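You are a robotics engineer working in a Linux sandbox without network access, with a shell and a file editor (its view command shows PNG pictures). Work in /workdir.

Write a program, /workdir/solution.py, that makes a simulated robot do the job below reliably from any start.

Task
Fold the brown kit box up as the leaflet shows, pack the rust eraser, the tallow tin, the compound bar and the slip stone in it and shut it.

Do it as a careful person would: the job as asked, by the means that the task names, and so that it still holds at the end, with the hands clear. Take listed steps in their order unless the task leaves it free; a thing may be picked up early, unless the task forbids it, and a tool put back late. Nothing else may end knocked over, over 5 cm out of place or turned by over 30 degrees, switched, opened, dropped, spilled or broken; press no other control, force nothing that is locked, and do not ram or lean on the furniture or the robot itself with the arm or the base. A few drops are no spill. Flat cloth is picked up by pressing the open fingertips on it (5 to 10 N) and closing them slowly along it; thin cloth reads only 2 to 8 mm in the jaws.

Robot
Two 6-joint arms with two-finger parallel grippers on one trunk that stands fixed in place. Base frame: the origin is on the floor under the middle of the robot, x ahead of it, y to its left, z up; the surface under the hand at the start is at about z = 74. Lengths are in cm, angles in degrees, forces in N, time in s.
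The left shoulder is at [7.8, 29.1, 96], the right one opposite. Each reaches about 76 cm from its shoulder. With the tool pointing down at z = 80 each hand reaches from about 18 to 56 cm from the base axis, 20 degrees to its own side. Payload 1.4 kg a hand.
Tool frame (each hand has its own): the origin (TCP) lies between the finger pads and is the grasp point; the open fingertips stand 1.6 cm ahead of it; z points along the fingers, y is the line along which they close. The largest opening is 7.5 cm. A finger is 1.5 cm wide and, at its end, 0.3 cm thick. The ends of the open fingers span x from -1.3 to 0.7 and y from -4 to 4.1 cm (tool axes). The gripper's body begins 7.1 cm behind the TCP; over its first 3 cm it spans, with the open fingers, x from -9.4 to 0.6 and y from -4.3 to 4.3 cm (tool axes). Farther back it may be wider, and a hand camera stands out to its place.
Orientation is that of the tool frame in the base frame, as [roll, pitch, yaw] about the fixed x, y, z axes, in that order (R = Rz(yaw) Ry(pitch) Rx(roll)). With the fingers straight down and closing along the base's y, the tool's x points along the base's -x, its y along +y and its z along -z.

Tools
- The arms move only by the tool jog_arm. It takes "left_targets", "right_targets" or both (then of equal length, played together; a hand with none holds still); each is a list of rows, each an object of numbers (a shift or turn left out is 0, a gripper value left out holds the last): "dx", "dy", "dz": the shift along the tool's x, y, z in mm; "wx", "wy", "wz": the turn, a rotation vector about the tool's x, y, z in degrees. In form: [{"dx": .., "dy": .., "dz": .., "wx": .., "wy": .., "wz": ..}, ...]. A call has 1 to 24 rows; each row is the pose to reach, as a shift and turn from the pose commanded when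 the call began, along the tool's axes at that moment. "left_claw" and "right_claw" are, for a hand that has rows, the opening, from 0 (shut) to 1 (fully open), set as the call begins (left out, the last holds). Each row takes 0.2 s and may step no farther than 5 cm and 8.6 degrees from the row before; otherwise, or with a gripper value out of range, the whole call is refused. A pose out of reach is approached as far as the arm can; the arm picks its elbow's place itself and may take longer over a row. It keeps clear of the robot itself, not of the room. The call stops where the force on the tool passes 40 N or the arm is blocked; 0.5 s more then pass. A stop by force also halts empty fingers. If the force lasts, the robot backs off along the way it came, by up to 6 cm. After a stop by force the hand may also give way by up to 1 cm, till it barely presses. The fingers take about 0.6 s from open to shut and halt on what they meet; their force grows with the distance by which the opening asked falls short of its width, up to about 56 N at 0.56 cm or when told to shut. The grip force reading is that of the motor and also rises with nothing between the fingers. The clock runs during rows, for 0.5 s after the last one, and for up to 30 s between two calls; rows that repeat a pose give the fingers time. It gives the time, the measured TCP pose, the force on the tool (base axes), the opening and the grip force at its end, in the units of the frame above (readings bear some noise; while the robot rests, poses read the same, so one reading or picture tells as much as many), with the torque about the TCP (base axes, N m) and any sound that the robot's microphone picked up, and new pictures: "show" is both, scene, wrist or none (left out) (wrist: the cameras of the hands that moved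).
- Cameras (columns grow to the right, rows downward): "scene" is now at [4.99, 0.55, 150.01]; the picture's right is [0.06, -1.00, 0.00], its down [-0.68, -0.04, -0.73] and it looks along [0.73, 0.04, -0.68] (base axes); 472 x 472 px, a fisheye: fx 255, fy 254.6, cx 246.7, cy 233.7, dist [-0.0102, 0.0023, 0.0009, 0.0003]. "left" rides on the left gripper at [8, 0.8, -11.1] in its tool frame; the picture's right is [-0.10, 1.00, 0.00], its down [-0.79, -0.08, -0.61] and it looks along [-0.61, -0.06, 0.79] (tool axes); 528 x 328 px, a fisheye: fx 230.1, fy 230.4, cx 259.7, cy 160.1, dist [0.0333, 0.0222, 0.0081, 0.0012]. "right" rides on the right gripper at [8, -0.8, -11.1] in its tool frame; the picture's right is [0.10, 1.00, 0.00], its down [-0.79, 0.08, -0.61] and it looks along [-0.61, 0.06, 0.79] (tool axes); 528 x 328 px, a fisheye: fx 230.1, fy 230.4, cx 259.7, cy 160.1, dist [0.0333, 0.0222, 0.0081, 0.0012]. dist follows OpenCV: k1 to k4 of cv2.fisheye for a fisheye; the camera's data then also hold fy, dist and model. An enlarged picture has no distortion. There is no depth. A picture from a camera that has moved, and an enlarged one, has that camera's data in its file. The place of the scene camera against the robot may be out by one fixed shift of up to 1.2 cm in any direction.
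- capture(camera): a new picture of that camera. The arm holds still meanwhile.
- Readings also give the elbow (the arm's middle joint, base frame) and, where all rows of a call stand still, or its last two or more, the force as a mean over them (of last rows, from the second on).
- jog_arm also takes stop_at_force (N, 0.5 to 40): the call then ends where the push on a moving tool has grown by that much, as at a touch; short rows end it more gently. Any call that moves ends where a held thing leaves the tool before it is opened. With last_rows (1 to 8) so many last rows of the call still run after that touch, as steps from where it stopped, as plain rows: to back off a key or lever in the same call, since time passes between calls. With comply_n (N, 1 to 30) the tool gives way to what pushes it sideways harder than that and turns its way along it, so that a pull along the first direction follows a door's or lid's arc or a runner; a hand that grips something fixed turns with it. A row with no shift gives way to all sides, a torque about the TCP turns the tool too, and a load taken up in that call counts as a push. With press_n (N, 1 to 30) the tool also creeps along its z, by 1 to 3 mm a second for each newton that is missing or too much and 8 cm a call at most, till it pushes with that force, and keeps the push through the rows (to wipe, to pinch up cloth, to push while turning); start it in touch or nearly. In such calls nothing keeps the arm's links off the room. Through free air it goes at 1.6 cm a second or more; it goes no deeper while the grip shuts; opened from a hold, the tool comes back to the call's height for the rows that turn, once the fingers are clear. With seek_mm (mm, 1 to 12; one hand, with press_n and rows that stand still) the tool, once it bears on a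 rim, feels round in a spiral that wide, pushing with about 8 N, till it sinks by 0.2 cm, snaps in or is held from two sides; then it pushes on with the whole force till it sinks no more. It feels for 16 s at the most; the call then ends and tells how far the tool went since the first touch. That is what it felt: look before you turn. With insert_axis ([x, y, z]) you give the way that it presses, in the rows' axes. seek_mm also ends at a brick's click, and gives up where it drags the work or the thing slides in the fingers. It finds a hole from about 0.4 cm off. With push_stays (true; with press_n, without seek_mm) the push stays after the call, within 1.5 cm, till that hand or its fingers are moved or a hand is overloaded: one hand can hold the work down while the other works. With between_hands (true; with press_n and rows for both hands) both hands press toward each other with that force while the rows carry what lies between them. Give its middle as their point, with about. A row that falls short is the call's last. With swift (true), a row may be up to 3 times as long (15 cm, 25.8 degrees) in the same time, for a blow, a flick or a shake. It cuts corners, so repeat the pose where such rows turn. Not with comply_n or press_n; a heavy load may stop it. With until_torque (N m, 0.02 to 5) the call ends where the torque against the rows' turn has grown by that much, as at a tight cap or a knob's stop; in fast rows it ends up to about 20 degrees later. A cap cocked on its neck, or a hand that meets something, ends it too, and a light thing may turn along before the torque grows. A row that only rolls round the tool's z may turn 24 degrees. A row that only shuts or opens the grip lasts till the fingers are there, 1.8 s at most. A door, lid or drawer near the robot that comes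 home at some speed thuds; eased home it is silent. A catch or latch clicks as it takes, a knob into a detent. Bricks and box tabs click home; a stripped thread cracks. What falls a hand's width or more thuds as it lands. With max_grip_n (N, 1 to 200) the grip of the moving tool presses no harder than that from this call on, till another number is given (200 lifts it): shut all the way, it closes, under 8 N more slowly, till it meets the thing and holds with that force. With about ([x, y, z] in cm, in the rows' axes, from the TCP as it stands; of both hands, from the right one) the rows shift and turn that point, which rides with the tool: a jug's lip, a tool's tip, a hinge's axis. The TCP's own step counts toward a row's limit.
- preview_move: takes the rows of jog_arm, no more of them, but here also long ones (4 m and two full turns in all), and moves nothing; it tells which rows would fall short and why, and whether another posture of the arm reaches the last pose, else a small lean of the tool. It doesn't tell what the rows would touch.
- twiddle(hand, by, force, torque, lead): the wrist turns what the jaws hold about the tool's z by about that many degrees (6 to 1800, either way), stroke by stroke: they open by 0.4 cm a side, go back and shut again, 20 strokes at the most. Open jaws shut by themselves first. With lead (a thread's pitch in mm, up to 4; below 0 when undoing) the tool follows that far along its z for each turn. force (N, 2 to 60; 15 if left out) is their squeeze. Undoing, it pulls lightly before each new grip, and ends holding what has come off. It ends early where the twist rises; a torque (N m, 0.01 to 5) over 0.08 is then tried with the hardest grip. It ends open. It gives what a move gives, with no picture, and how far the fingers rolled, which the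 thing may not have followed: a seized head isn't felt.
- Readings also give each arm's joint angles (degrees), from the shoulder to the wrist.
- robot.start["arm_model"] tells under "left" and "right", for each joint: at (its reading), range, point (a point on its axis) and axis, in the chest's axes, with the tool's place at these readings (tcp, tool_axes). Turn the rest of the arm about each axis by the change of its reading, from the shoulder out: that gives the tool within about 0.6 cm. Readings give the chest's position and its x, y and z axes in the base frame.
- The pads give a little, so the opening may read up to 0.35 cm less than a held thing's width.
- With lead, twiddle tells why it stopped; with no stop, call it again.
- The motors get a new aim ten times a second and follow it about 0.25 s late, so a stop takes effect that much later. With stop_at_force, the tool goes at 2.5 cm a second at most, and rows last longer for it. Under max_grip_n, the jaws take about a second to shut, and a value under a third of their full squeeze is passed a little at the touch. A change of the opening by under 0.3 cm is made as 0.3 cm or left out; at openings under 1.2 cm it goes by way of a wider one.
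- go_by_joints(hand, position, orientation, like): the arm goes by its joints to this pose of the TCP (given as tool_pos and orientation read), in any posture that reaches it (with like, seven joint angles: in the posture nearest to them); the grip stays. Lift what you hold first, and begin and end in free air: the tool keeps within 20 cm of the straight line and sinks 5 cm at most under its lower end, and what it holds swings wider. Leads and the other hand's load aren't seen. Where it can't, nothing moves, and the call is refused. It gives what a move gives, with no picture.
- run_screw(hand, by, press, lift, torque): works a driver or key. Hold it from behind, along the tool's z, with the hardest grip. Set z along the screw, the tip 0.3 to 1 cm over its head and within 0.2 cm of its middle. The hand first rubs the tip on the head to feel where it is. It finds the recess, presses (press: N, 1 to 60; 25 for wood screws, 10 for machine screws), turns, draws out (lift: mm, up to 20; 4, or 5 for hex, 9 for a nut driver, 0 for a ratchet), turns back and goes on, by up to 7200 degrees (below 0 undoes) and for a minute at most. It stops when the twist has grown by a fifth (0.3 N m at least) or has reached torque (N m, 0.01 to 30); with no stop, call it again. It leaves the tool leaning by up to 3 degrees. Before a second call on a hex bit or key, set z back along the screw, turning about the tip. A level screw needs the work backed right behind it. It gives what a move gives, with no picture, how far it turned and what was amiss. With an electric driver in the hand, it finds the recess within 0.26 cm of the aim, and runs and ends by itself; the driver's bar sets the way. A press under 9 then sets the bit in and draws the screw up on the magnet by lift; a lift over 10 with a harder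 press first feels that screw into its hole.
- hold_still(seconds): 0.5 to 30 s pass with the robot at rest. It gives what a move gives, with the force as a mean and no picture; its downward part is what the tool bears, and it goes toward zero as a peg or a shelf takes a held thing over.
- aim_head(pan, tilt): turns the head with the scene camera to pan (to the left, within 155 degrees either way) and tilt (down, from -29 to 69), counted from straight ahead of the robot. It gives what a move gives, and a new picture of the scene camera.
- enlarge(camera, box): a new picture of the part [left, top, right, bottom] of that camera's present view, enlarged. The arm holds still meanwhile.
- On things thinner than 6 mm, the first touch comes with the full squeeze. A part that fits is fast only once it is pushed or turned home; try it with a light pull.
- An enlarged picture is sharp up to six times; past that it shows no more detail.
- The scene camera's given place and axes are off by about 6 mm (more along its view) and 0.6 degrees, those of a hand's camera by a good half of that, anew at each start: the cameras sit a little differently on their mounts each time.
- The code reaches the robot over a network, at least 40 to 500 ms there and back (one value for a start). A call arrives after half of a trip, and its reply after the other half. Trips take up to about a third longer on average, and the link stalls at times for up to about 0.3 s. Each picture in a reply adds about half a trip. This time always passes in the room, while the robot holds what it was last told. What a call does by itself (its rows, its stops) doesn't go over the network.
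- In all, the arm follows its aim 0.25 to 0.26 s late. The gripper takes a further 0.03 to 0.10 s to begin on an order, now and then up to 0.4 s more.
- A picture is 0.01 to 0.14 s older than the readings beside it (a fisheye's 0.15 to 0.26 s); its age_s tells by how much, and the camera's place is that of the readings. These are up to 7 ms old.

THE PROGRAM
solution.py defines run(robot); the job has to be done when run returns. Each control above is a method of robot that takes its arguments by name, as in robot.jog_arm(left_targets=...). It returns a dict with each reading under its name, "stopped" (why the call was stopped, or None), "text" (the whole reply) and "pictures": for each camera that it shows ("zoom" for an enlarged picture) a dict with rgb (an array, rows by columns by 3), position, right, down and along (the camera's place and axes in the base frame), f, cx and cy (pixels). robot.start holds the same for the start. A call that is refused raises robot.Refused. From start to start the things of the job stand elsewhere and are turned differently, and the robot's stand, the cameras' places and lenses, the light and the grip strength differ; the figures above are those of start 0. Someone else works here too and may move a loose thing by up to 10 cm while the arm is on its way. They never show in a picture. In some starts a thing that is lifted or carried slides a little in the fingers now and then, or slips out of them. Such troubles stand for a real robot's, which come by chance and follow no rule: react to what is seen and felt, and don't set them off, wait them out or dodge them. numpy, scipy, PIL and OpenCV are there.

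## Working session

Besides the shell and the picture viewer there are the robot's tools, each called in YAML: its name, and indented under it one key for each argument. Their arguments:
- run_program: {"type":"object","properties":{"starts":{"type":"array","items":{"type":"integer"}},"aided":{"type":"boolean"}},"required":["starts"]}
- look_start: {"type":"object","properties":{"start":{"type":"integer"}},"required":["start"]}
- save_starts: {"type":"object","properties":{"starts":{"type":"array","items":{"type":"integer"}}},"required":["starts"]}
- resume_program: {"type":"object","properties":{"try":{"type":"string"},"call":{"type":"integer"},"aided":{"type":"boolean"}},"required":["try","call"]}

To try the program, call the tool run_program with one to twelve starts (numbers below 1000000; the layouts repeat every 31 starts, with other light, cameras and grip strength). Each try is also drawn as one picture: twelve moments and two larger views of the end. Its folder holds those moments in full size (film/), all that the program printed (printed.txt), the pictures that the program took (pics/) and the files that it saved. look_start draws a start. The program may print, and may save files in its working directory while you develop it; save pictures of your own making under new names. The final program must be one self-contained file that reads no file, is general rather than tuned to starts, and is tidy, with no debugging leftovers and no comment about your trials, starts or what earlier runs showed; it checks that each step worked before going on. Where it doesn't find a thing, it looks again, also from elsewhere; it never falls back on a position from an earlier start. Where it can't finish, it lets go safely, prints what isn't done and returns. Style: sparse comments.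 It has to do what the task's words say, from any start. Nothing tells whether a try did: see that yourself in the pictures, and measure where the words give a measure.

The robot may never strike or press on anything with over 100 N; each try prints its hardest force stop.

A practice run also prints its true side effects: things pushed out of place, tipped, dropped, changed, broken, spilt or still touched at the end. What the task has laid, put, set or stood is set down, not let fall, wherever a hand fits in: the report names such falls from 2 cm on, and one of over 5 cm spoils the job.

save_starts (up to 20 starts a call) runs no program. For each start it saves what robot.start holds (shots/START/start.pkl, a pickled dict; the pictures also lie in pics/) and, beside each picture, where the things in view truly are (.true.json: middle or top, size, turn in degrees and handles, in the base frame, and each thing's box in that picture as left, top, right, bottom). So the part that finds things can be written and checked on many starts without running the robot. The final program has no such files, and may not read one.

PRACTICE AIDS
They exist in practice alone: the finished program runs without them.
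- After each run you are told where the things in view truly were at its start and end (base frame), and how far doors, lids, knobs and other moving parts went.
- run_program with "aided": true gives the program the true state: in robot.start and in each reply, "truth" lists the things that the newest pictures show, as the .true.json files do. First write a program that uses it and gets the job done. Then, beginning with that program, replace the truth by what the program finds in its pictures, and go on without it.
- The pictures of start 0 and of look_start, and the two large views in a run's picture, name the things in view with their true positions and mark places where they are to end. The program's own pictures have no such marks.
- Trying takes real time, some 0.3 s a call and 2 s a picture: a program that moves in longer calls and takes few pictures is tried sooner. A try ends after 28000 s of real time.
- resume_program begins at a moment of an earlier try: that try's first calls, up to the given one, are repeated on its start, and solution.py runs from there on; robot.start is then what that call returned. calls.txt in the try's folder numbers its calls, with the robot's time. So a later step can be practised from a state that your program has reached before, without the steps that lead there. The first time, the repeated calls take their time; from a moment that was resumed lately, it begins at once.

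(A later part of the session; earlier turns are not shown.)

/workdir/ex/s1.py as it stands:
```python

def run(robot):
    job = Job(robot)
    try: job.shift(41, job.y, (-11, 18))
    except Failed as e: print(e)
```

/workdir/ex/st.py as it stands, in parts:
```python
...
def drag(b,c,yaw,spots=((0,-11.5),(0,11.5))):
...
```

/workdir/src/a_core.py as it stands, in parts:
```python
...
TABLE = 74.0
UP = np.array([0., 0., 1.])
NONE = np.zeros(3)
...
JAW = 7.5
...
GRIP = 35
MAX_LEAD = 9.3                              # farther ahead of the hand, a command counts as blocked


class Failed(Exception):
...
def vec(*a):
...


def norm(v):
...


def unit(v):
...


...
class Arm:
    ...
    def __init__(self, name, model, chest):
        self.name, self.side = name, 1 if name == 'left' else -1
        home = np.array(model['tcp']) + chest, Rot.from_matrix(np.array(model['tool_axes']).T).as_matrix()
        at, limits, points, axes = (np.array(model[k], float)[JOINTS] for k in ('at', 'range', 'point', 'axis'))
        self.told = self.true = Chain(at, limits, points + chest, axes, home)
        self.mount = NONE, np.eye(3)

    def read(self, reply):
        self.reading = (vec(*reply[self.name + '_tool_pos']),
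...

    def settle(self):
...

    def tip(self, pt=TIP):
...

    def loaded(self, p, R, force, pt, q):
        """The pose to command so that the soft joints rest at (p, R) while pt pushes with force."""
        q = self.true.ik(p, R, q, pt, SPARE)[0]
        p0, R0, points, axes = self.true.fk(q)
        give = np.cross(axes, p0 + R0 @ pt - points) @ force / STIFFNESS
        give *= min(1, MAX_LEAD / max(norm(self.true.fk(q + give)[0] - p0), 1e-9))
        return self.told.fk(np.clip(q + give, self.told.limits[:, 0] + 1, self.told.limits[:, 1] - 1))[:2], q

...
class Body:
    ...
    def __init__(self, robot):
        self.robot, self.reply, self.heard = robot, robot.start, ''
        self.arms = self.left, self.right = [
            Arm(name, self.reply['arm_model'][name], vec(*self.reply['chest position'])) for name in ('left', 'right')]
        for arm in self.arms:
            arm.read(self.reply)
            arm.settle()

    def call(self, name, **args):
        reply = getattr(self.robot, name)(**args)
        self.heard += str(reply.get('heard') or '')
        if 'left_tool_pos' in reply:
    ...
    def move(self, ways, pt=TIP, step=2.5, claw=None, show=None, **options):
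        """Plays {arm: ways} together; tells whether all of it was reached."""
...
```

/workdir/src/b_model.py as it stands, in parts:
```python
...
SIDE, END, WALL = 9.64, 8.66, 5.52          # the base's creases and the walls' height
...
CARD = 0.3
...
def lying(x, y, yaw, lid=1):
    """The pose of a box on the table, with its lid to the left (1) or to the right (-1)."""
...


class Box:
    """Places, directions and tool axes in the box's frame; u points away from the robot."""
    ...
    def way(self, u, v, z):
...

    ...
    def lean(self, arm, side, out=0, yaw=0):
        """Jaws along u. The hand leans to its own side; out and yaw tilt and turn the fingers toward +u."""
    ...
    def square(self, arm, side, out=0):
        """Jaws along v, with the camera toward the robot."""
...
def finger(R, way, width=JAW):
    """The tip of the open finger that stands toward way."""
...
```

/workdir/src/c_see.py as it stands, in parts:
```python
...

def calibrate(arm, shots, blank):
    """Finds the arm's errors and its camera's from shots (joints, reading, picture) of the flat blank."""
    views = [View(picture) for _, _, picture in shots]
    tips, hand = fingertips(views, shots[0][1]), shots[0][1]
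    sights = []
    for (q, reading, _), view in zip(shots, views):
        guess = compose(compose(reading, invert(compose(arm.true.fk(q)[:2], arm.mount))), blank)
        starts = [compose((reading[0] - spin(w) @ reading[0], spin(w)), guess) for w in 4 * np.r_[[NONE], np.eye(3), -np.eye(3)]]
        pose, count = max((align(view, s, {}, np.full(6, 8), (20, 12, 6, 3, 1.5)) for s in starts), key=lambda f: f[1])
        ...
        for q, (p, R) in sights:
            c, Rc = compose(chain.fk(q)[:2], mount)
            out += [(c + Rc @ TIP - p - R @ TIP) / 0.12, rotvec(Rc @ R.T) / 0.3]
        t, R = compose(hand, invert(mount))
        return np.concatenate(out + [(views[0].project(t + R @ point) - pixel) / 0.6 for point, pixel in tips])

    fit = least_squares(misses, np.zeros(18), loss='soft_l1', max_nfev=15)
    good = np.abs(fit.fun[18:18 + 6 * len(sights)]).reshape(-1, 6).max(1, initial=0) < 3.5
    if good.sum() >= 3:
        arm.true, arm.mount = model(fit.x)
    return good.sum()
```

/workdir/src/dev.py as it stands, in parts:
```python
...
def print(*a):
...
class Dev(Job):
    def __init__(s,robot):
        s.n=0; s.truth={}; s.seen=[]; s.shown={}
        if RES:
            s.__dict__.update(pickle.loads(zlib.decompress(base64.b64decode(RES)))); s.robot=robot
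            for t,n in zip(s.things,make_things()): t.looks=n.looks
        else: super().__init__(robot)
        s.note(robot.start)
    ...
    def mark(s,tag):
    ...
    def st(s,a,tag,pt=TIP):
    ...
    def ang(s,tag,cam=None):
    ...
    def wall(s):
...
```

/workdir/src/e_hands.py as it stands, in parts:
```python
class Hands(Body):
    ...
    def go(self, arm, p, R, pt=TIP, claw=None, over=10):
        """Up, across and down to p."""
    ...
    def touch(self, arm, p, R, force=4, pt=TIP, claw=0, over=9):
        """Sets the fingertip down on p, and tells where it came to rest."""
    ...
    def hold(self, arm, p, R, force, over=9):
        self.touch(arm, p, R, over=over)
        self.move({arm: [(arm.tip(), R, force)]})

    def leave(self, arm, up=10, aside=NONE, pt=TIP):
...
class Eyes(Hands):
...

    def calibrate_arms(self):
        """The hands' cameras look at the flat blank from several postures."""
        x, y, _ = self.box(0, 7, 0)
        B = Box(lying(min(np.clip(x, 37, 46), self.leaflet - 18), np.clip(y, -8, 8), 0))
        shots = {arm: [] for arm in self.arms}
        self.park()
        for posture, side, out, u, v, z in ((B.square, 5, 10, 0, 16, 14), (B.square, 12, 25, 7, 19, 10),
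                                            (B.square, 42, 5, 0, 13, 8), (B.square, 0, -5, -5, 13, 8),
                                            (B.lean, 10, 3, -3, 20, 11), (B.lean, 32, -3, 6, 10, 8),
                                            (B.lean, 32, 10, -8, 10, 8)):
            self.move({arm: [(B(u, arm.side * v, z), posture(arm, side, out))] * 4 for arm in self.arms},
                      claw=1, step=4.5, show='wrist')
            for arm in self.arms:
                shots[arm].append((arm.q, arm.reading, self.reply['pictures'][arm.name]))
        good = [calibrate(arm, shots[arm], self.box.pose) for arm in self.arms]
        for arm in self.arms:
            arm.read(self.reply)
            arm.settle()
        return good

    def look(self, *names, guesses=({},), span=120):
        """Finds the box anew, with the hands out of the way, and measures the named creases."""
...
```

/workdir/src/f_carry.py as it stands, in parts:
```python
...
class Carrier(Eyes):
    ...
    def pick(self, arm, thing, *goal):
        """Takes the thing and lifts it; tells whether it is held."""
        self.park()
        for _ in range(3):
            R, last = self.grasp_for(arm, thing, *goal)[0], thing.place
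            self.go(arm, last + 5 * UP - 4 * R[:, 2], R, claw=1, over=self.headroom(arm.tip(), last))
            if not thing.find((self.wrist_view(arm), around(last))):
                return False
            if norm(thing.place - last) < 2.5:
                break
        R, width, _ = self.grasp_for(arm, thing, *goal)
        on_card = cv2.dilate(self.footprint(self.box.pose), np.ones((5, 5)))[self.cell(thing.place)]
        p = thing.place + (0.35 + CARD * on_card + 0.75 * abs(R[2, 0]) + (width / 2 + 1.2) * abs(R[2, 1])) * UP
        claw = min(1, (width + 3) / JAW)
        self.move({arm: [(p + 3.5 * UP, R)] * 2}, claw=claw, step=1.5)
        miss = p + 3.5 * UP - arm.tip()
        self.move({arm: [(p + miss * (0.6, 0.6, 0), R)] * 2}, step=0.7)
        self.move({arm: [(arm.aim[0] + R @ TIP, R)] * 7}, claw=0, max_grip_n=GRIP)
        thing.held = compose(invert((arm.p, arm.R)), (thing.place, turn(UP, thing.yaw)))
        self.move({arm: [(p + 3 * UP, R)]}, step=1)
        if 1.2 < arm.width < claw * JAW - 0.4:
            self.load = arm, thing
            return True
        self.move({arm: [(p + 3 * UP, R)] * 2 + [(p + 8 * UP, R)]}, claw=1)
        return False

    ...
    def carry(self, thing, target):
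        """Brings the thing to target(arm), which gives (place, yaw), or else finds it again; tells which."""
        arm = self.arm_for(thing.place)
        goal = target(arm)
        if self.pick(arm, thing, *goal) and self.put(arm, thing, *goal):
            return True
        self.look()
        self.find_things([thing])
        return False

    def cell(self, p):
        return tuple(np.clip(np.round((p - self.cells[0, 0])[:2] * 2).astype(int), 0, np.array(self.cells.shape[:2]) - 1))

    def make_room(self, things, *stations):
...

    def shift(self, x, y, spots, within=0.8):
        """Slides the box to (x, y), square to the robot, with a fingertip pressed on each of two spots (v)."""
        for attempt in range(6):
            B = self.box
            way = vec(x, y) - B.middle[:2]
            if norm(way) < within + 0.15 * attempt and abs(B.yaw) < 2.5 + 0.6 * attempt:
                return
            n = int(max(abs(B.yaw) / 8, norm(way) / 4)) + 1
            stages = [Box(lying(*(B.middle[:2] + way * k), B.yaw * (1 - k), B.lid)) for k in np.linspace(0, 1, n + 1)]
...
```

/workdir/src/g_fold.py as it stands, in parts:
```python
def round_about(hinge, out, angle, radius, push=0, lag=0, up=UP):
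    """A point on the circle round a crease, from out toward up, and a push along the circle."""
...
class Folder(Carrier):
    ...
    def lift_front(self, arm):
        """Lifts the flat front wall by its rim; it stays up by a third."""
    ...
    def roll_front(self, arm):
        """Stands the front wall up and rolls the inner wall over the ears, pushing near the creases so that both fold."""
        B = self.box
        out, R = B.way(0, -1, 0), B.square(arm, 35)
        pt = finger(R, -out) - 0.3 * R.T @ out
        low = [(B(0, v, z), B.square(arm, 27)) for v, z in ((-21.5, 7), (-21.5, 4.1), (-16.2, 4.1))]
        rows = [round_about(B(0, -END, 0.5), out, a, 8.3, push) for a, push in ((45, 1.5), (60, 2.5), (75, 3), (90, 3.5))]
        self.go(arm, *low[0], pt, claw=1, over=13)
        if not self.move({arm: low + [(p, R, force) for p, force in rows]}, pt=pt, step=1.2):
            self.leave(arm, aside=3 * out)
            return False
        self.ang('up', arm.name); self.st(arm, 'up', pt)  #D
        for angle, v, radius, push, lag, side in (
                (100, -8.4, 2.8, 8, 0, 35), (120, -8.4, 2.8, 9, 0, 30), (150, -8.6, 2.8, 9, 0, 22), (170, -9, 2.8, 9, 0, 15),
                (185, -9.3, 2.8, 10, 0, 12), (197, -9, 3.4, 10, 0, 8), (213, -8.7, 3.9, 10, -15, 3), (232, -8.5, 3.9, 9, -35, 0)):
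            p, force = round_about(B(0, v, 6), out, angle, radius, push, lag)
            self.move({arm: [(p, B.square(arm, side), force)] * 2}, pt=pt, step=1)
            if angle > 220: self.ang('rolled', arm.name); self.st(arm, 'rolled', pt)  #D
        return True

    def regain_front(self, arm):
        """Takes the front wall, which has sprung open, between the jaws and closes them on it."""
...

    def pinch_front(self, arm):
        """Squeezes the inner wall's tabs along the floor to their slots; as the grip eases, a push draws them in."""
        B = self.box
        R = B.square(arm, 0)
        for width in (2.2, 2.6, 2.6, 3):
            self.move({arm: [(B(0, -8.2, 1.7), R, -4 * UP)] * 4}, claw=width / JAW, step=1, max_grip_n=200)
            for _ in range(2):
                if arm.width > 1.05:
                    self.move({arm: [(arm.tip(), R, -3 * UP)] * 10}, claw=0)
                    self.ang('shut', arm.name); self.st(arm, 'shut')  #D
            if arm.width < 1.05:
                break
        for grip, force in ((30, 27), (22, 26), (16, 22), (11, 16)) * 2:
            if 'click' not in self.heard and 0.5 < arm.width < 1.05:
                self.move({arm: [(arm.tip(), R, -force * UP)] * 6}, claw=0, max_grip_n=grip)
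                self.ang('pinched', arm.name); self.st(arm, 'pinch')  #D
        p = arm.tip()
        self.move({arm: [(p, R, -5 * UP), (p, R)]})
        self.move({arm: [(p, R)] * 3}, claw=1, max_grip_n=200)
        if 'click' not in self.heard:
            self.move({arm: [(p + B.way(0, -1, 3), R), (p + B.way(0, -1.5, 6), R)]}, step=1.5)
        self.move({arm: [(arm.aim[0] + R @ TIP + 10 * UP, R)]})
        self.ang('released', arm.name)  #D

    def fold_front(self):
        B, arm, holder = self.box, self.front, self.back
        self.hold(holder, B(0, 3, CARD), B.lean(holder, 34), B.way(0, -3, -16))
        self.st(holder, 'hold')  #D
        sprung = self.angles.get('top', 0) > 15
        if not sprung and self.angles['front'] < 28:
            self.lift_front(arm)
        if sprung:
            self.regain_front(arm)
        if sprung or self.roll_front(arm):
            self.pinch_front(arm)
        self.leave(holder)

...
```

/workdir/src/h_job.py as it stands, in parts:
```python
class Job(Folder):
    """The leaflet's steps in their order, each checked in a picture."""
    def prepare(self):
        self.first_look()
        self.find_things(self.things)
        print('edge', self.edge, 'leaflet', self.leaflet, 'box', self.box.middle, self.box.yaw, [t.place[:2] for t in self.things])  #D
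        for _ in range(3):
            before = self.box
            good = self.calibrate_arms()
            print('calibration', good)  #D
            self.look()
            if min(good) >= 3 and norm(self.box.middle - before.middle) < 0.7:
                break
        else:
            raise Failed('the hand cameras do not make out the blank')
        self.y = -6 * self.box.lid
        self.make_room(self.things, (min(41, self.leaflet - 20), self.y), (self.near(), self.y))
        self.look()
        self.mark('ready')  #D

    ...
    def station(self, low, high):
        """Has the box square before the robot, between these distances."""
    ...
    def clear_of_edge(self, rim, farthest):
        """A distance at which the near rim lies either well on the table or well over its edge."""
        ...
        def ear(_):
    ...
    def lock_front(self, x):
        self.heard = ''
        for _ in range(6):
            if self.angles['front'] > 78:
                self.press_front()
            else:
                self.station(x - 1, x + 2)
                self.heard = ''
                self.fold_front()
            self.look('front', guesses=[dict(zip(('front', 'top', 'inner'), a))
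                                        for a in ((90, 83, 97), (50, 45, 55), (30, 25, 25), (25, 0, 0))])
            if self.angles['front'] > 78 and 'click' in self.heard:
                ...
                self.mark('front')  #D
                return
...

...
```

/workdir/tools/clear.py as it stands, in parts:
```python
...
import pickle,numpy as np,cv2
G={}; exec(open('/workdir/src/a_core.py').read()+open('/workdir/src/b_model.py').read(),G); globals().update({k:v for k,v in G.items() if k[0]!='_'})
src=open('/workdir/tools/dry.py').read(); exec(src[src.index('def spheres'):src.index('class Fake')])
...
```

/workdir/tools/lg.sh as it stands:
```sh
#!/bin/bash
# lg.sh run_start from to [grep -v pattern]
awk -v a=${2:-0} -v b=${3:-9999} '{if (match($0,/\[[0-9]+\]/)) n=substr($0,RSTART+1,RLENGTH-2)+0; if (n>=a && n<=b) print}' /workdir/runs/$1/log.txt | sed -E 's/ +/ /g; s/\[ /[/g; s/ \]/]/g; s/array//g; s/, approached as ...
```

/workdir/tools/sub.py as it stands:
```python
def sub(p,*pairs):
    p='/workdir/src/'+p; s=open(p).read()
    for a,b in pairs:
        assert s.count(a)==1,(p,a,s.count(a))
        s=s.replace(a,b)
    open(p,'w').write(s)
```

```bash
cd /workdir; python3 - <<'E'
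exec(open('tools/sub.py').read())
s=open('src/f_carry.py').read()
a=s.index("    def shift(self")
s=s[:a]+'''    def drag(self, goals, R):
        """Drags the pressed fingertips to their goals, a little at a time, and harder where they lag."""
        pull = dict.fromkeys(goals, 3.0)
        for _ in range(int(max(norm(goal - arm.tip()) for arm, goal in goals.items()) / 1.5) + 6):
            start = {arm: arm.tip() for arm in goals}
            steps = {arm: (goals[arm] - start[arm]) * (1, 1, 0) for arm in goals}
            most = max(map(norm, steps.values()))
            if most < 0.35:
                return
            steps = {arm: step * min(1, 2 / most) for arm, step in steps.items()}
            self.move({arm: [(start[arm] + step, R[arm], pull[arm] * step / max(norm(step), 0.6) - 9 * UP)]
                       for arm, step in steps.items()}, step=1)
            for arm, step in steps.items():
                pull[arm] = np.clip(pull[arm] + norm(step) - (arm.tip() - start[arm]) @ unit(step), 1.5, 8)
            print('     drag', *['%s %.1f/%.1f %.1f' % (a.name[0], (a.tip() - start[a]) @ unit(steps[a]), norm(steps[a]), pull[a]) for a in goals])  #D

    def shift(self, x, y, spots):
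        """Slides the box to (x, y), square to the robot, with a fingertip pressed on each of two spots (v)."""
        for attempt in range(7):
            B, goal = self.box, Box(lying(x, y, 0, self.box.lid))
            if norm(goal.middle - B.middle) < 0.8 + 0.15 * attempt and abs(B.yaw) < 2.5 + 0.6 * attempt:
                return
            ends = {}
            for arm, v in zip((self.front, self.back), spots):
                options = [np.array([S(u, v + dv, CARD) for S in (B, goal)]) for u in np.arange(-6, 6.1, 1.5) for dv in (-2, 0, 2)]
                ends[arm] = min(options, key=lambda e: 9 * max(self.edge + 3 - e[:, 0].min(), 0) + max(e[:, 0].max() - 52, 0)
                                + 0.1 * norm(e[0] - B(0, v, 0)))
            R = {arm: goal.lean(arm, 15, np.clip(e[:, 0].max() - 35, 0, 22)) for arm, e in ends.items()}
            self.move({arm: [(e[0] + 12 * UP, R[arm]), (e[0] + 2 * UP, R[arm])] for arm, e in ends.items()}, claw=0, step=4.5)
            self.move({arm: [(e[0] + 0.5 * UP, R[arm]), (e[0] + 0.2 * UP, R[arm], -7 * UP)] for arm, e in ends.items()}, step=0.5)
            self.drag({arm: arm.tip() + (norm(b - a) + 0.4) * unit(b - a) for arm, (a, b) in ends.items()}, R)
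            self.move({arm: [(arm.tip(), R[arm], -3 * UP), (arm.tip() + UP, R[arm]), (arm.tip() + 10 * UP, R[arm])] for arm in ends})
            self.box = goal
            self.look()
        if norm(goal.middle - self.box.middle) > 3 or abs(self.box.yaw) > 8:
            raise Failed('the box could not be slid into place')
'''
open('src/f_carry.py','w').write(s)

s=open('src/g_fold.py').read()
a=s.index("        for angle, v, radius, push, lag, side in ("); b=s.index("    def pinch_front")
s=s[:a]+'''        for angle, v in ((100, -8.4), (120, -8.4), (150, -8.6), (170, -9)):
            p, force = round_about(B(0, v, 6), out, angle, 2.8, 9)
            self.move({arm: [(p, R, force)] * 2}, pt=pt, step=1)
            if angle > 140: self.ang('rolled', arm.name); self.st(arm, 'rolled', pt)  #D
        return True

    def gather_front(self, arm, stages):
        """One finger keeps the front wall upright while the other closes on the inner wall."""
        B = self.box
        for width, side, down in stages:
            R = B.square(arm, side)
            pt = finger(R, B.way(0, -1, 0), width)
            self.move({arm: [(B(0, -9.3, 3), R, B.way(0, 2.5, -down))] * 2}, pt=pt, claw=width / JAW, step=1)
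            self.ang('gather', arm.name); self.st(arm, 'gather', pt)  #D

'''+s[b:]
open('src/g_fold.py','w').write(s)
sub('g_fold.py',
("""        sprung = self.angles.get('top', 0) > 15
        if not sprung and self.angles['front'] < 28:
            self.lift_front(arm)
        if sprung:
            self.regain_front(arm)
        if sprung or self.roll_front(arm):
            self.pinch_front(arm)
""","""        sprung = self.angles.get('inner', 0) > 15
        if sprung:
            R = B.square(arm, 55)
            self.go(arm, B(0, -18, 3.3), R, finger(R, B.way(0, -1, 0)), claw=1, over=13)
            self.gather_front(arm, ((JAW, 55, 0), (5.8, 48, 1)))
        elif self.angles['front'] < 28:
            self.lift_front(arm)
        if sprung or self.roll_front(arm):
            self.gather_front(arm, ((4.6, 36, 4), (3.6, 15, 6), (2.8, 0, 5)))
            self.pinch_front(arm)
"""),
("""            if arm.width < 1.05:
                break
""","""            if arm.width < 1.05 and arm.tip()[2] < TABLE + 3.6:
                break
"""))
sub('h_job.py',
("(50, 45, 55), (30, 25, 25)","(50, 45, 55), (50, 50, 5), (30, 25, 25)"),
("""        self.look()
        self.mark('ready')  #D
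""","""        self.look()
        self.mark('room')  #D
        self.station(*[self.clear_of_edge(SIDE + WALL, 43.6)] * 2)
        good = self.calibrate_arms(5)
        print('calibration', good)  #D
        self.mark('ready')  #D
"""),("good = self.calibrate_arms()","good = self.calibrate_arms(3)"))
sub('e_hands.py',
("def calibrate_arms(self):","def calibrate_arms(self, needed):"),
("calibrate(arm, shots[arm], self.box.pose)","calibrate(arm, shots[arm], self.box.pose, needed)"),
("""        self.move({arm: [(arm.tip(), R, force)]})
""","""        for _ in range(3):
            if self.move({arm: [(arm.tip(), R, force)]}):
                return
"""))
sub('c_see.py',("def calibrate(arm, shots, blank):","def calibrate(arm, shots, blank, needed):"),("good.sum() >= 3","good.sum() >= needed"))
sub('a_core.py',
("MAX_LEAD = 9.3                              # farther ahead of the hand, a command counts as blocked\n",""),
("        self.mount = NONE, np.eye(3)\n","        self.mount = NONE, np.eye(3)\n        self.lead = 9.2                     # much farther ahead of the hand, a command counts as blocked\n"),
("MAX_LEAD / max","self.lead / max"),
("""                    arm.settle()
                    whole = False
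""","""                    arm.settle()
                    whole = False
                    if arm.name + ' hand): the arm was blocked (hand' in str(reply['stopped']):
                        arm.lead = max(arm.lead - 0.4, 7.6)
"""))
sub('dev.py',("            for t,n in zip(","            for a in s.arms: a.lead=getattr(a,'lead',9.2)\n            for t,n in zip("))
E
cat > ex/s2.py <<'E'

def run(robot):
    job = Job(robot)
    try:
        job.lock_front(max(min(41, job.leaflet - 17), job.edge + 8))
    except Failed as e: print(e)
E
python3 tools/mk.py @071_start12:prefront ex/s2.py
```

```text
/workdir/runs/071_start12/mark_prefront_256.pkl
```

resume_program:
  try: "071_start12"
  call: 256
  aided: true

```text
start 12: the program ran to its end; ended at 584 s after 41 calls; force stops 0; side effects: none; picture: runs/074_start12/film.png
truly, at the start (base frame, cm): brown kit box middle [51.8, 4.2, 74.2], turned 171.0 degrees; rust eraser middle [36.6, 40.9, 75.0], turned 73.0 degrees; brown kit box inside top [51.8, 4.0, 74.3], turned 171.0 degrees; tallow tin middle [55.4, -41.4, 75.0], turned -77.0 degrees; compound bar middle [34.0, 24.1, 75.0], turned 109.0 degrees; slip stone middle [44.2, -34.2, 74.9], turned 109.0 degrees; brown kit box right lid wing middle [37.0, -16.3, 74.2], turned to -0.0 degrees (shut 90.0, open 0.0); brown kit box right back ear middle [37.8, -4.9, 74.2], turned to -0.0 degrees (shut 90.0, open 0.0); brown kit box lid middle [48.2, -17.8, 74.2], turned to 0.1 degrees (shut 90.0, open 0.0); brown kit box back wall middle [50.0, -7.1, 74.2], turned to -0.1 degrees (shut 90.0, open 0.0); brown kit box right side middle [39.6, 6.2, 74.2], turned to -0.0 degrees (shut 90.0, open 0.0); brown kit box lid flap middle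 [46.5, -28.1, 74.1], turned to -0.0 degrees (shut 90.0, open 0.0); brown kit box right front ear middle [41.4, 17.3, 74.2], turned to 0.0 degrees (shut 90.0, open 0.0); brown kit box left lid wing middle [59.3, -20.0, 74.2], turned to -0.0 degrees (shut 90.0, open 0.0); brown kit box left back ear middle [62.2, -8.9, 74.2], turned to -0.0 degrees (shut 90.0, open 0.0); brown kit box front wall middle [53.7, 15.5, 74.2], turned to 0.0 degrees (shut 90.0, open 0.0)
truly, at the end (base frame, cm): brown kit box middle [43.0, 6.3, 74.2], turned 178.0 degrees; rust eraser middle [36.6, 40.9, 75.0], turned 73.0 degrees; brown kit box inside top [43.0, 6.1, 74.3], turned 178.0 degrees; tallow tin middle [55.4, -41.4, 75.0], turned -77.0 degrees; compound bar middle [45.8, 31.3, 75.0], turned -168.0 degrees; slip stone middle [44.1, -39.9, 74.9], turned 165.0 degrees; brown kit box lid flap middle [42.0, -26.4, 74.2], turned to 0.2 degrees (shut 90.0, open 0.0); brown kit box wall top middle [43.2, 14.7, 79.7], turned to 80.4 degrees (shut 90.0, open 0.0); brown kit box right lid wing middle [31.0, -16.0, 74.2], turned to 1.1 degrees (shut 90.0, open 0.0); brown kit box front wall middle [43.2, 15.0, 76.9], turned to 89.6 degrees (shut 90.0, open 0.0); brown kit box inner wall middle [43.2, 14.3, 77.1], turned to 98.8 degrees (shut 90.0, open 0.0); brown kit box lid middle [42.3, -16.0, 74.1], turned to 0.0 degrees (shut 90.0, open 0.0); brown kit box right side middle [33.3, 6.6, 76.9], turned to 90.4 degrees (shut 90.0, open 0.0); brown kit box left lid wing middle [53.6, -16.7, 74.2], turned to 1.0 degrees (shut 90.0, open 0.0); brown kit box right back ear middle [36.0, -1.7, 76.9], turned to 91.6 degrees (shut 90.0, open 0.0); brown kit box back wall middle [42.6, -5.1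, 74.2], turned to -0.0 degrees (shut 90.0, open 0.0)
truly, parts that move: brown kit box right lid wing turns from 90 (shut) to 0 (open) degrees: -0 at the start, -0 to 1.4 on the way, 1.1 at the end; brown kit box right back ear turns from 90 (shut) to 0 (open) degrees: -0 at the start, -63.4 to 168.3 on the way, 91.6 at the end; brown kit box lid turns from 90 (shut) to 0 (open) degrees: 0.1 at the start, -0.1 to 5 on the way, 0 at the end; brown kit box back wall turns from 90 (shut) to 0 (open) degrees: -0.1 at the start, -2.3 to 12.4 on the way, -0 at the end; brown kit box right side turns from 90 (shut) to 0 (open) degrees: -0 at the start, -0.1 to 156.4 on the way, 90.4 at the end; brown kit box lid flap turns from 90 (shut) to 0 (open) degrees: -0 at the start, -0 to 0.3 on the way, 0.2 at the end; brown kit box right front ear turns from 90 (shut) to 0 (open) degrees: 0 at the start, -63.4 to 167.3 on the way, 89.6 at the end; brown kit box left lid wing turns from 90 (shut) to 0 (open) degrees: -0 at the start, -0 to 4.4 on the way, 1 at the end
```

```bash
cd /workdir; cat > tools/fr.sh <<'E'
#!/bin/bash
/workdir/tools/lg.sh $1 $2 $3 "${4:-up:|rolled|gather|shut|pinch|SOUND|stopped|released|look}" | sed -E 's/ \|.*tilt/ TILT/; s/ \|.*//; s/,? ear[-+]+ (8|9)[0-9]//g; s/,? side[-+] (8|9)[0-9]//g; s/ off .* F / F/; s/ w 7.*//; s/\[[0-9]+\] [a-z]+ [lr] at//' | tr '\n' ';'; echo
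E
chmod +x tools/fr.sh; tools/fr.sh 074_start12 256 400 | cut -c1-2500; python3 tools/mk.py @071_start17:ready ex/s1.py
```

```text
[266] up: top 4, inner 3, front 90;[270] rolled: top 41, inner 12; [-0.3 -5.2 7.9] F[-0.5 1.8 -7.4];[272] rolled: top 66, inner 11; [-0.2 -5.7 6.4] F[-0.7 -0.9 -7.3];[274] gather: top 80, inner 7; [-0.3 -8.9 3.2] F[-0.2 1.7 -4.5] w 4.61;[276] gather: top 95, inner 14; [-0.3 -8.6 3.7] F[-0.3 1.5 -9.4] w 3.6;[278] gather: top 98, inner 35; [-0.2 -8.6 3.8] F[0 1.1 -8.9] w 2.7; [279] stopped in row 3 (left hand): the held thing left the tool; the commanded pose is now the ;[281] shut: top 96, inner 65; [-0.2 -7.5 3.7] F[-0.2 -0.6 -3.2] w 1.51;[283] shut: top 95, inner 66; [-0.1 -7.4 3.7] F[-0.2 -0.5 -3.4] w 1.51;[286] shut: inner 111, top 69; [0.3 -7.8 1.8] F[-0.1 0.1 -3.6] w 0.83;[288] pinched: inner 109, top 72; [0.3 -7.9 1.5] F[-0.1 0.1 -25.6] w 0.86; SOUND 289 click, click;[290] pinched: inner 100, top 81; [0.3 -7.9 1.4] F[0.2 0 -25.1] w 0.9;[294] released: inner 99;[297] look (41.5 5.7 -2) q=0.99 front=90:;
/workdir/runs/071_start17/mark_ready_28.pkl
```

resume_program:
  try: "071_start17"
  call: 28
  aided: true

```text
start 17: the program ran to its end; ended at 184 s after 76 calls; force stops 0; side effects: none; picture: runs/075_start17/film.png
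truly, at the start (base frame, cm): brown kit box middle [34.8, -7.3, 74.1], turned -23.0 degrees; rust eraser middle [26.0, 37.6, 75.0], turned 39.0 degrees; brown kit box inside top [34.8, -7.1, 74.3], turned -23.0 degrees; tallow tin middle [27.3, -38.6, 75.0], turned -131.0 degrees; compound bar middle [29.9, 24.7, 75.2], turned 160.0 degrees; slip stone middle [46.6, -40.8, 74.9], turned -89.0 degrees; brown kit box right front ear middle [41.9, -22.4, 74.1], turned to 0.0 degrees (shut 90.0, open 0.0); brown kit box wall top middle [29.2, -20.7, 74.1], turned to 0.0 degrees (shut 90.0, open 0.0); brown kit box front wall middle [30.4, -17.8, 74.1], turned to -0.0 degrees (shut 90.0, open 0.0); brown kit box inner wall middle [28.0, -23.5, 74.1], turned to 0.0 degrees (shut 90.0, open 0.0); brown kit box left back ear middle [27.6, 7.9, 74.1], turned to 0.0 degrees (shut 90.0, open 0.0); brown kit box right side middle [46.2, -12.0, 74.1], turned to -0.0 degrees (shut 90.0, open 0.0); brown kit box left side middle [23.3, -2.5, 74.1], turned to -0.0 degrees (shut 90.0, open 0.0); brown kit box left lid wing middle [33.0, 18.0, 74.1], turned to -0.0 degrees (shut 90.0, open 0.0); brown kit box left front ear middle [19.0, -12.9, 74.1], turned to -0.0 degrees (shut 90.0, open 0.0); brown kit box back wall middle [39.1, 3.3, 74.1], turned to 0.0 degrees (shut 90.0, open 0.0)
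truly, at the end (base frame, cm): brown kit box middle [38.0, -5.0, 74.2], turned -8.0 degrees; rust eraser middle [26.0, 37.6, 75.0], turned 39.0 degrees; brown kit box inside top [38.0, -4.8, 74.3], turned -8.0 degrees; tallow tin middle [27.3, -38.6, 75.0], turned -131.0 degrees; compound bar middle [35.7, 39.6, 75.0], turned -162.0 degrees; slip stone middle [46.6, -40.8, 74.9], turned -89.0 degrees; brown kit box inner wall middle [35.5, -22.4, 74.2], turned to -0.0 degrees (shut 90.0, open 0.0); brown kit box lid flap middle [42.5, 27.5, 74.2], turned to 0.2 degrees (shut 90.0, open 0.0); brown kit box wall top middle [35.9, -19.4, 74.2], turned to 0.3 degrees (shut 90.0, open 0.0); brown kit box left lid wing middle [29.9, 19.0, 74.2], turned to 0.3 degrees (shut 90.0, open 0.0); brown kit box front wall middle [36.4, -16.3, 74.2], turned to -0.0 degrees (shut 90.0, open 0.0); brown kit box left front ear middle [24.1, -14.4, 74.2], turned to 0.0 degrees (shut 90.0, open 0.0); brown kit box lid middle [41.1, 17.1, 74.1], turned to 0.0 degrees (shut 90.0, open 0.0); post cap middle [26.5, 65.0, 74.8], turned -90.0 degrees; post cap middle [31.7, 65.0, 74.8], turned -90.0 degrees; brown kit box right front ear middle [48.7, -17.9, 74.2], turned to 0.0 degrees (shut 90.0, open 0.0)
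truly, parts that move: brown kit box right front ear turns from 90 (shut) to 0 (open) degrees: 0 at the start, 0 to 0 on the way, 0 at the end; brown kit box wall top turns from 90 (shut) to 0 (open) degrees: 0 at the start, 0 to 0.3 on the way, 0.3 at the end; brown kit box front wall turns from 90 (shut) to 0 (open) degrees: -0 at the start, -0.1 to 0.1 on the way, -0 at the end; brown kit box inner wall turns from 90 (shut) to 0 (open) degrees: 0 at the start, 0 to 0 on the way, -0 at the end; brown kit box left back ear turns from 90 (shut) to 0 (open) degrees: 0 at the start, 0 to 0 on the way, 0 at the end; brown kit box right side turns from 90 (shut) to 0 (open) degrees: -0 at the start, -0 to 0.1 on the way, 0.1 at the end; brown kit box left side turns from 90 (shut) to 0 (open) degrees: -0 at the start, -0 to -0 on the way, -0 at the end; brown kit box left lid wing turns from 90 (shut) to 0 (open) degrees: -0 at the start, -0 to 0.3 on the way, 0.3 at the end
```

```bash
cd /workdir; tools/lg.sh 075_start17 0 100 | head -40 | tr '\n' ';' | sed 's/ drag//g'
```

```text
 r 0.5/2.0 4.5 l 0.7/0.8 3.1; r 2.1/2.0 4.4 l 0.6/0.7 3.2; r 3.6/2.0 2.8 l 0.5/0.7 3.5; r 1.1/2.0 3.6 l 1.1/1.2 3.6; r 1.4/2.0 4.2 l 0.7/0.9 3.8; r 1.5/1.5 4.2 l 0.6/0.6 3.9;[40] look (36.8 -6.1 -16) q=0.99 : | 36.1 -5.2 -15 ; r 0.4/2.0 4.6 l 0.3/0.4 3.1; r 3.2/2.0 3.4 l 0.1/0.3 3.3; r 1.7/2.0 3.7 l 0.4/0.5 3.4; r 1.3/2.0 4.4 l 0.2/0.5 3.8; r 2.0/1.0 3.4 l 0.1/0.4 4.1; r 1.3/1.1 3.1 l 0.0/0.3 4.4;[52] look (37.0 -5.8 -14) q=0.99 : | 36.3 -4.9 -14 ; r 0.3/2.0 4.7 l 0.2/0.2 3.0; r 3.1/2.0 3.5 l 0.0/0.2 3.2; r 1.6/2.0 3.9 l 0.1/0.3 3.4; r 0.9/2.0 5.0 l 0.4/0.5 3.5; r 3.0/1.1 3.1 l -0.1/0.1 3.7; r 2.1/1.9 3.0 l 0.1/0.2 3.7;[64] look (37.3 -5.7 -12) q=0.99 : | 36.6 -4.8 -12 ; r 0.2/2.0 4.8 l 0.3/0.2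 2.9; r 3.8/2.0 3.0 l -0.1/0.1 3.0; r 0.7/2.0 4.3 l 0.1/0.3 3.2; r 2.0/1.7 3.9 l 0.0/0.2 3.4;[74] look (37.5 -5.7 -11) q=0.99 : | 36.8 -4.8 -11 ; r 0.6/2.0 4.4 l 0.2/0.2 3.0; r 1.3/2.0 5.1 l -0.0/0.1 3.1; r 3.8/2.0 3.3 l 0.1/0.2 3.2; r 0.1/0.4 3.6 l 0.1/0.3 3.4; r 0.0/0.4 3.9 l 0.0/0.2 3.6; r 0.0/0.4 4.3 l 0.1/0.3 3.8; r 0.0/0.4 4.6 l 0.0/0.2 4.0;[86] look (38.1 -5.8 -10) q=0.99 : | 37.4 -4.9 -10 ; r 0.5/2.0 4.5 l 0.2/0.2 3.0; r 2.7/2.0 3.9 l -0.0/0.2 3.2; r 1.5/2.0 4.4 l 0.1/0.4 3.5; r 1.1/0.6 3.9 l 0.0/0.3 3.7; r 0.7/0.5 3.7 l 0.0/0.3 3.9;[96] look (38.4 -5.8 -9) q=0.99 : | 37.7 -5.0 -9 ;
```

```bash
cd /workdir; cat > ex/s3.py <<'E'

def run(robot):
    job = Job(robot); arm = job.right
    def centre():
        job.call('capture', camera='scene'); return vec(*job.truth['brown kit box']['centre'])
    for name, side, out, claw in (('lean',15,0,0),('lean',15,10,0),('lean',15,22,0),('lean',0,0,0),('lean',35,0,0),('lean',35,10,0),('square',0,0,0),('square',15,10,0),('square',30,0,0),('square',0,20,0),('lean',15,0,0.3),('square',0,10,0.3)):
        res=[]
        for d in (vec(3,0,0), vec(-3,0,0)):
            B = Box(lying(*job.box.middle[:2], 0)); R = getattr(B, name)(arm, side, out)
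            c0 = centre(); p = job.box(0, 5, CARD)
            job.touch(arm, p, R, 7, claw=claw, over=4)
            t0 = arm.tip()
            job.drag({arm: t0 + d}, {arm: R}); t1 = arm.tip()
            job.leave(arm, 3); c1 = centre()
            job.box = Box(lying(*(job.box.middle + c1 - c0)[:2], job.truth['brown kit box']['yaw']))
            res.append('%.1f/%.1f z%.2f' % ((c1 - c0)[0], (t1 - t0)[0], t0[2] - TABLE))
        print('RES', name, side, out, claw, res)
E
python3 tools/mk.py @071_start17:ready ex/s3.py
```

```text
/workdir/runs/071_start17/mark_ready_28.pkl
```

resume_program:
  try: "071_start17"
  call: 28
  aided: true

```text
start 17: the program ran to its end; ended at 289 s after 198 calls; force stops 0; side effects: none; picture: runs/076_start17/film.png
truly, at the start (base frame, cm): brown kit box middle [34.8, -7.3, 74.1], turned -23.0 degrees; rust eraser middle [26.0, 37.6, 75.0], turned 39.0 degrees; brown kit box inside top [34.8, -7.1, 74.3], turned -23.0 degrees; tallow tin middle [27.3, -38.6, 75.0], turned -131.0 degrees; compound bar middle [29.9, 24.7, 75.2], turned 160.0 degrees; slip stone middle [46.6, -40.8, 74.9], turned -89.0 degrees; brown kit box right front ear middle [41.9, -22.4, 74.1], turned to 0.0 degrees (shut 90.0, open 0.0); brown kit box wall top middle [29.2, -20.7, 74.1], turned to 0.0 degrees (shut 90.0, open 0.0); brown kit box front wall middle [30.4, -17.8, 74.1], turned to -0.0 degrees (shut 90.0, open 0.0); brown kit box inner wall middle [28.0, -23.5, 74.1], turned to 0.0 degrees (shut 90.0, open 0.0); brown kit box left back ear middle [27.6, 7.9, 74.1], turned to 0.0 degrees (shut 90.0, open 0.0); brown kit box right side middle [46.2, -12.0, 74.1], turned to -0.0 degrees (shut 90.0, open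 0.0); brown kit box left side middle [23.3, -2.5, 74.1], turned to -0.0 degrees (shut 90.0, open 0.0); brown kit box left lid wing middle [33.0, 18.0, 74.1], turned to -0.0 degrees (shut 90.0, open 0.0); brown kit box left front ear middle [19.0, -12.9, 74.1], turned to -0.0 degrees (shut 90.0, open 0.0); brown kit box back wall middle [39.1, 3.3, 74.1], turned to 0.0 degrees (shut 90.0, open 0.0)
truly, at the end (base frame, cm): brown kit box middle [36.7, -9.1, 74.1], turned -23.0 degrees; rust eraser middle [26.0, 37.6, 75.0], turned 39.0 degrees; brown kit box inside top [36.7, -9.0, 74.3], turned -23.0 degrees; tallow tin middle [27.3, -38.6, 75.0], turned -131.0 degrees; compound bar middle [35.7, 39.6, 75.0], turned -162.0 degrees; slip stone middle [46.6, -40.8, 74.9], turned -89.0 degrees; brown kit box back wall middle [41.1, 1.4, 74.2], turned to 0.0 degrees (shut 90.0, open 0.0); brown kit box left side middle [25.2, -4.3, 74.2], turned to 0.2 degrees (shut 90.0, open 0.0); brown kit box left back ear middle [29.6, 6.1, 74.2], turned to 0.2 degrees (shut 90.0, open 0.0); brown kit box right side middle [48.1, -13.9, 74.2], turned to 0.2 degrees (shut 90.0, open 0.0); brown kit box front wall middle [32.2, -19.6, 74.2], turned to 0.0 degrees (shut 90.0, open 0.0); brown kit box right back ear middle [52.5, -3.6, 74.2], turned to 0.2 degrees (shut 90.0, open 0.0); brown kit box wall top middle [31.0, -22.5, 74.2], turned to 0.0 degrees (shut 90.0, open 0.0); brown kit box left front ear middle [20.9, -14.7, 74.2], turned to 0.0 degrees (shut 90.0, open 0.0); brown kit box lid middle [45.4, 11.5, 74.2], turned to -0.0 degrees (shut 90.0, open 0.0); brown kit box right front ear middle [43.7, -24.3, 74.2], turned to 0.2 degrees (shut 90.0, open 0.0)
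truly, parts that move: brown kit box right front ear turns from 90 (shut) to 0 (open) degrees: 0 at the start, 0 to 0.2 on the way, 0.2 at the end; brown kit box wall top turns from 90 (shut) to 0 (open) degrees: 0 at the start, 0 to 0 on the way, 0 at the end; brown kit box front wall turns from 90 (shut) to 0 (open) degrees: -0 at the start, -0 to 0.2 on the way, 0 at the end; brown kit box inner wall turns from 90 (shut) to 0 (open) degrees: 0 at the start, 0 to 0 on the way, 0 at the end; brown kit box left back ear turns from 90 (shut) to 0 (open) degrees: 0 at the start, 0 to 0.2 on the way, 0.2 at the end; brown kit box right side turns from 90 (shut) to 0 (open) degrees: -0 at the start, -0 to 0.2 on the way, 0.2 at the end; brown kit box left side turns from 90 (shut) to 0 (open) degrees: -0 at the start, -0 to 0.2 on the way, 0.2 at the end; brown kit box left lid wing turns from 90 (shut) to 0 (open) degrees: -0 at the start, -0 to -0 on the way, -0 at the end
```

```bash
cd /workdir; grep -E "RES|stopped|Error" runs/076_start17/log.txt runs/076_start17/printed.txt -h | cut -c1-120
```

```text
RES lean 15 0 0 ['2.1/2.9 z0.62', '-1.7/-2.8 z0.62']
RES lean 15 10 0 ['2.1/2.8 z0.64', '-2.0/-2.9 z0.63']
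RES lean 15 22 0 ['2.3/2.8 z0.65', '-2.1/-3.1 z0.67']
RES lean 0 0 0 ['2.1/2.9 z0.41', '-2.0/-2.8 z0.40']
RES lean 35 0 0 ['1.9/2.9 z0.85', '-1.8/-2.9 z0.86']
RES lean 35 10 0 ['2.0/3.0 z0.92', '-2.0/-3.0 z0.90']
RES square 0 0 0 ['2.3/3.0 z0.36', '-2.2/-2.9 z0.35']
RES square 15 10 0 ['2.4/3.1 z0.52', '-2.1/-2.9 z0.51']
RES square 30 0 0 ['2.4/2.8 z0.37', '-2.4/-2.8 z0.37']
RES square 0 20 0 ['1.9/2.9 z0.69', '-1.5/-2.8 z0.70']
RES lean 15 0 0.3 ['2.0/2.7 z0.57', '-1.9/-3.0 z0.62']
RES square 0 10 0.3 ['1.9/2.7 z0.51', '-1.8/-2.8 z0.51']
```

```bash
cd /workdir && ls && wc -l src/*.py && ls tools ex runs 2>/dev/null | head -100
```

```text
ex
old
pics
runs
shots
solution.py
src
start0
tools
  227 src/a_core.py
  111 src/b_model.py
  215 src/c_see.py
   72 src/d_things.py
   77 src/dev.py
  159 src/e_hands.py
  190 src/f_carry.py
  389 src/g_fold.py
  218 src/h_job.py
 1658 total
ex:
c1.py
c2.py
d1.py
e1.py
e10.py
e11.py
e12.py
e13.py
e14.py
e15.py
e16.py
e17.py
e18.py
e19.py
e2.py
e20.py
e21.py
e22.py
e3.py
e4.py
e5.py
e6.py
e7.py
e8.py
e9.py
f1.py
f2.py
f3.py
f4.py
f5.py
lid.py
lid2.py
p1.py
r1.py
r2.py
r3.py
r4.py
r5.py
s1.py
s2.py
s3.py
st.py

runs:
002_start1
004_start0
005_start0
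005_start1
005_start10
005_start11
005_start2
005_start3
005_start4
005_start5
005_start6
005_start7
005_start8
005_start9
006_start0
007_start0
008_start23
009_start23
010_start23
011_start0
012_start23
013_start23
014_start23
015_start1
016_start23
017_start23
018_start1
019_start1
020_start1
021_start1
022_start1
023_start1
024_start1
025_start1
026_start1
027_start1
028_start1
029_start1
030_start1
031_start1
032_start1
033_start1
034_start1
035_start1
036_start1
037_start1
038_start1
039_start1
040_start1
041_start1
042_start1
043_start1
044_start1
045_start1
046_start10
```

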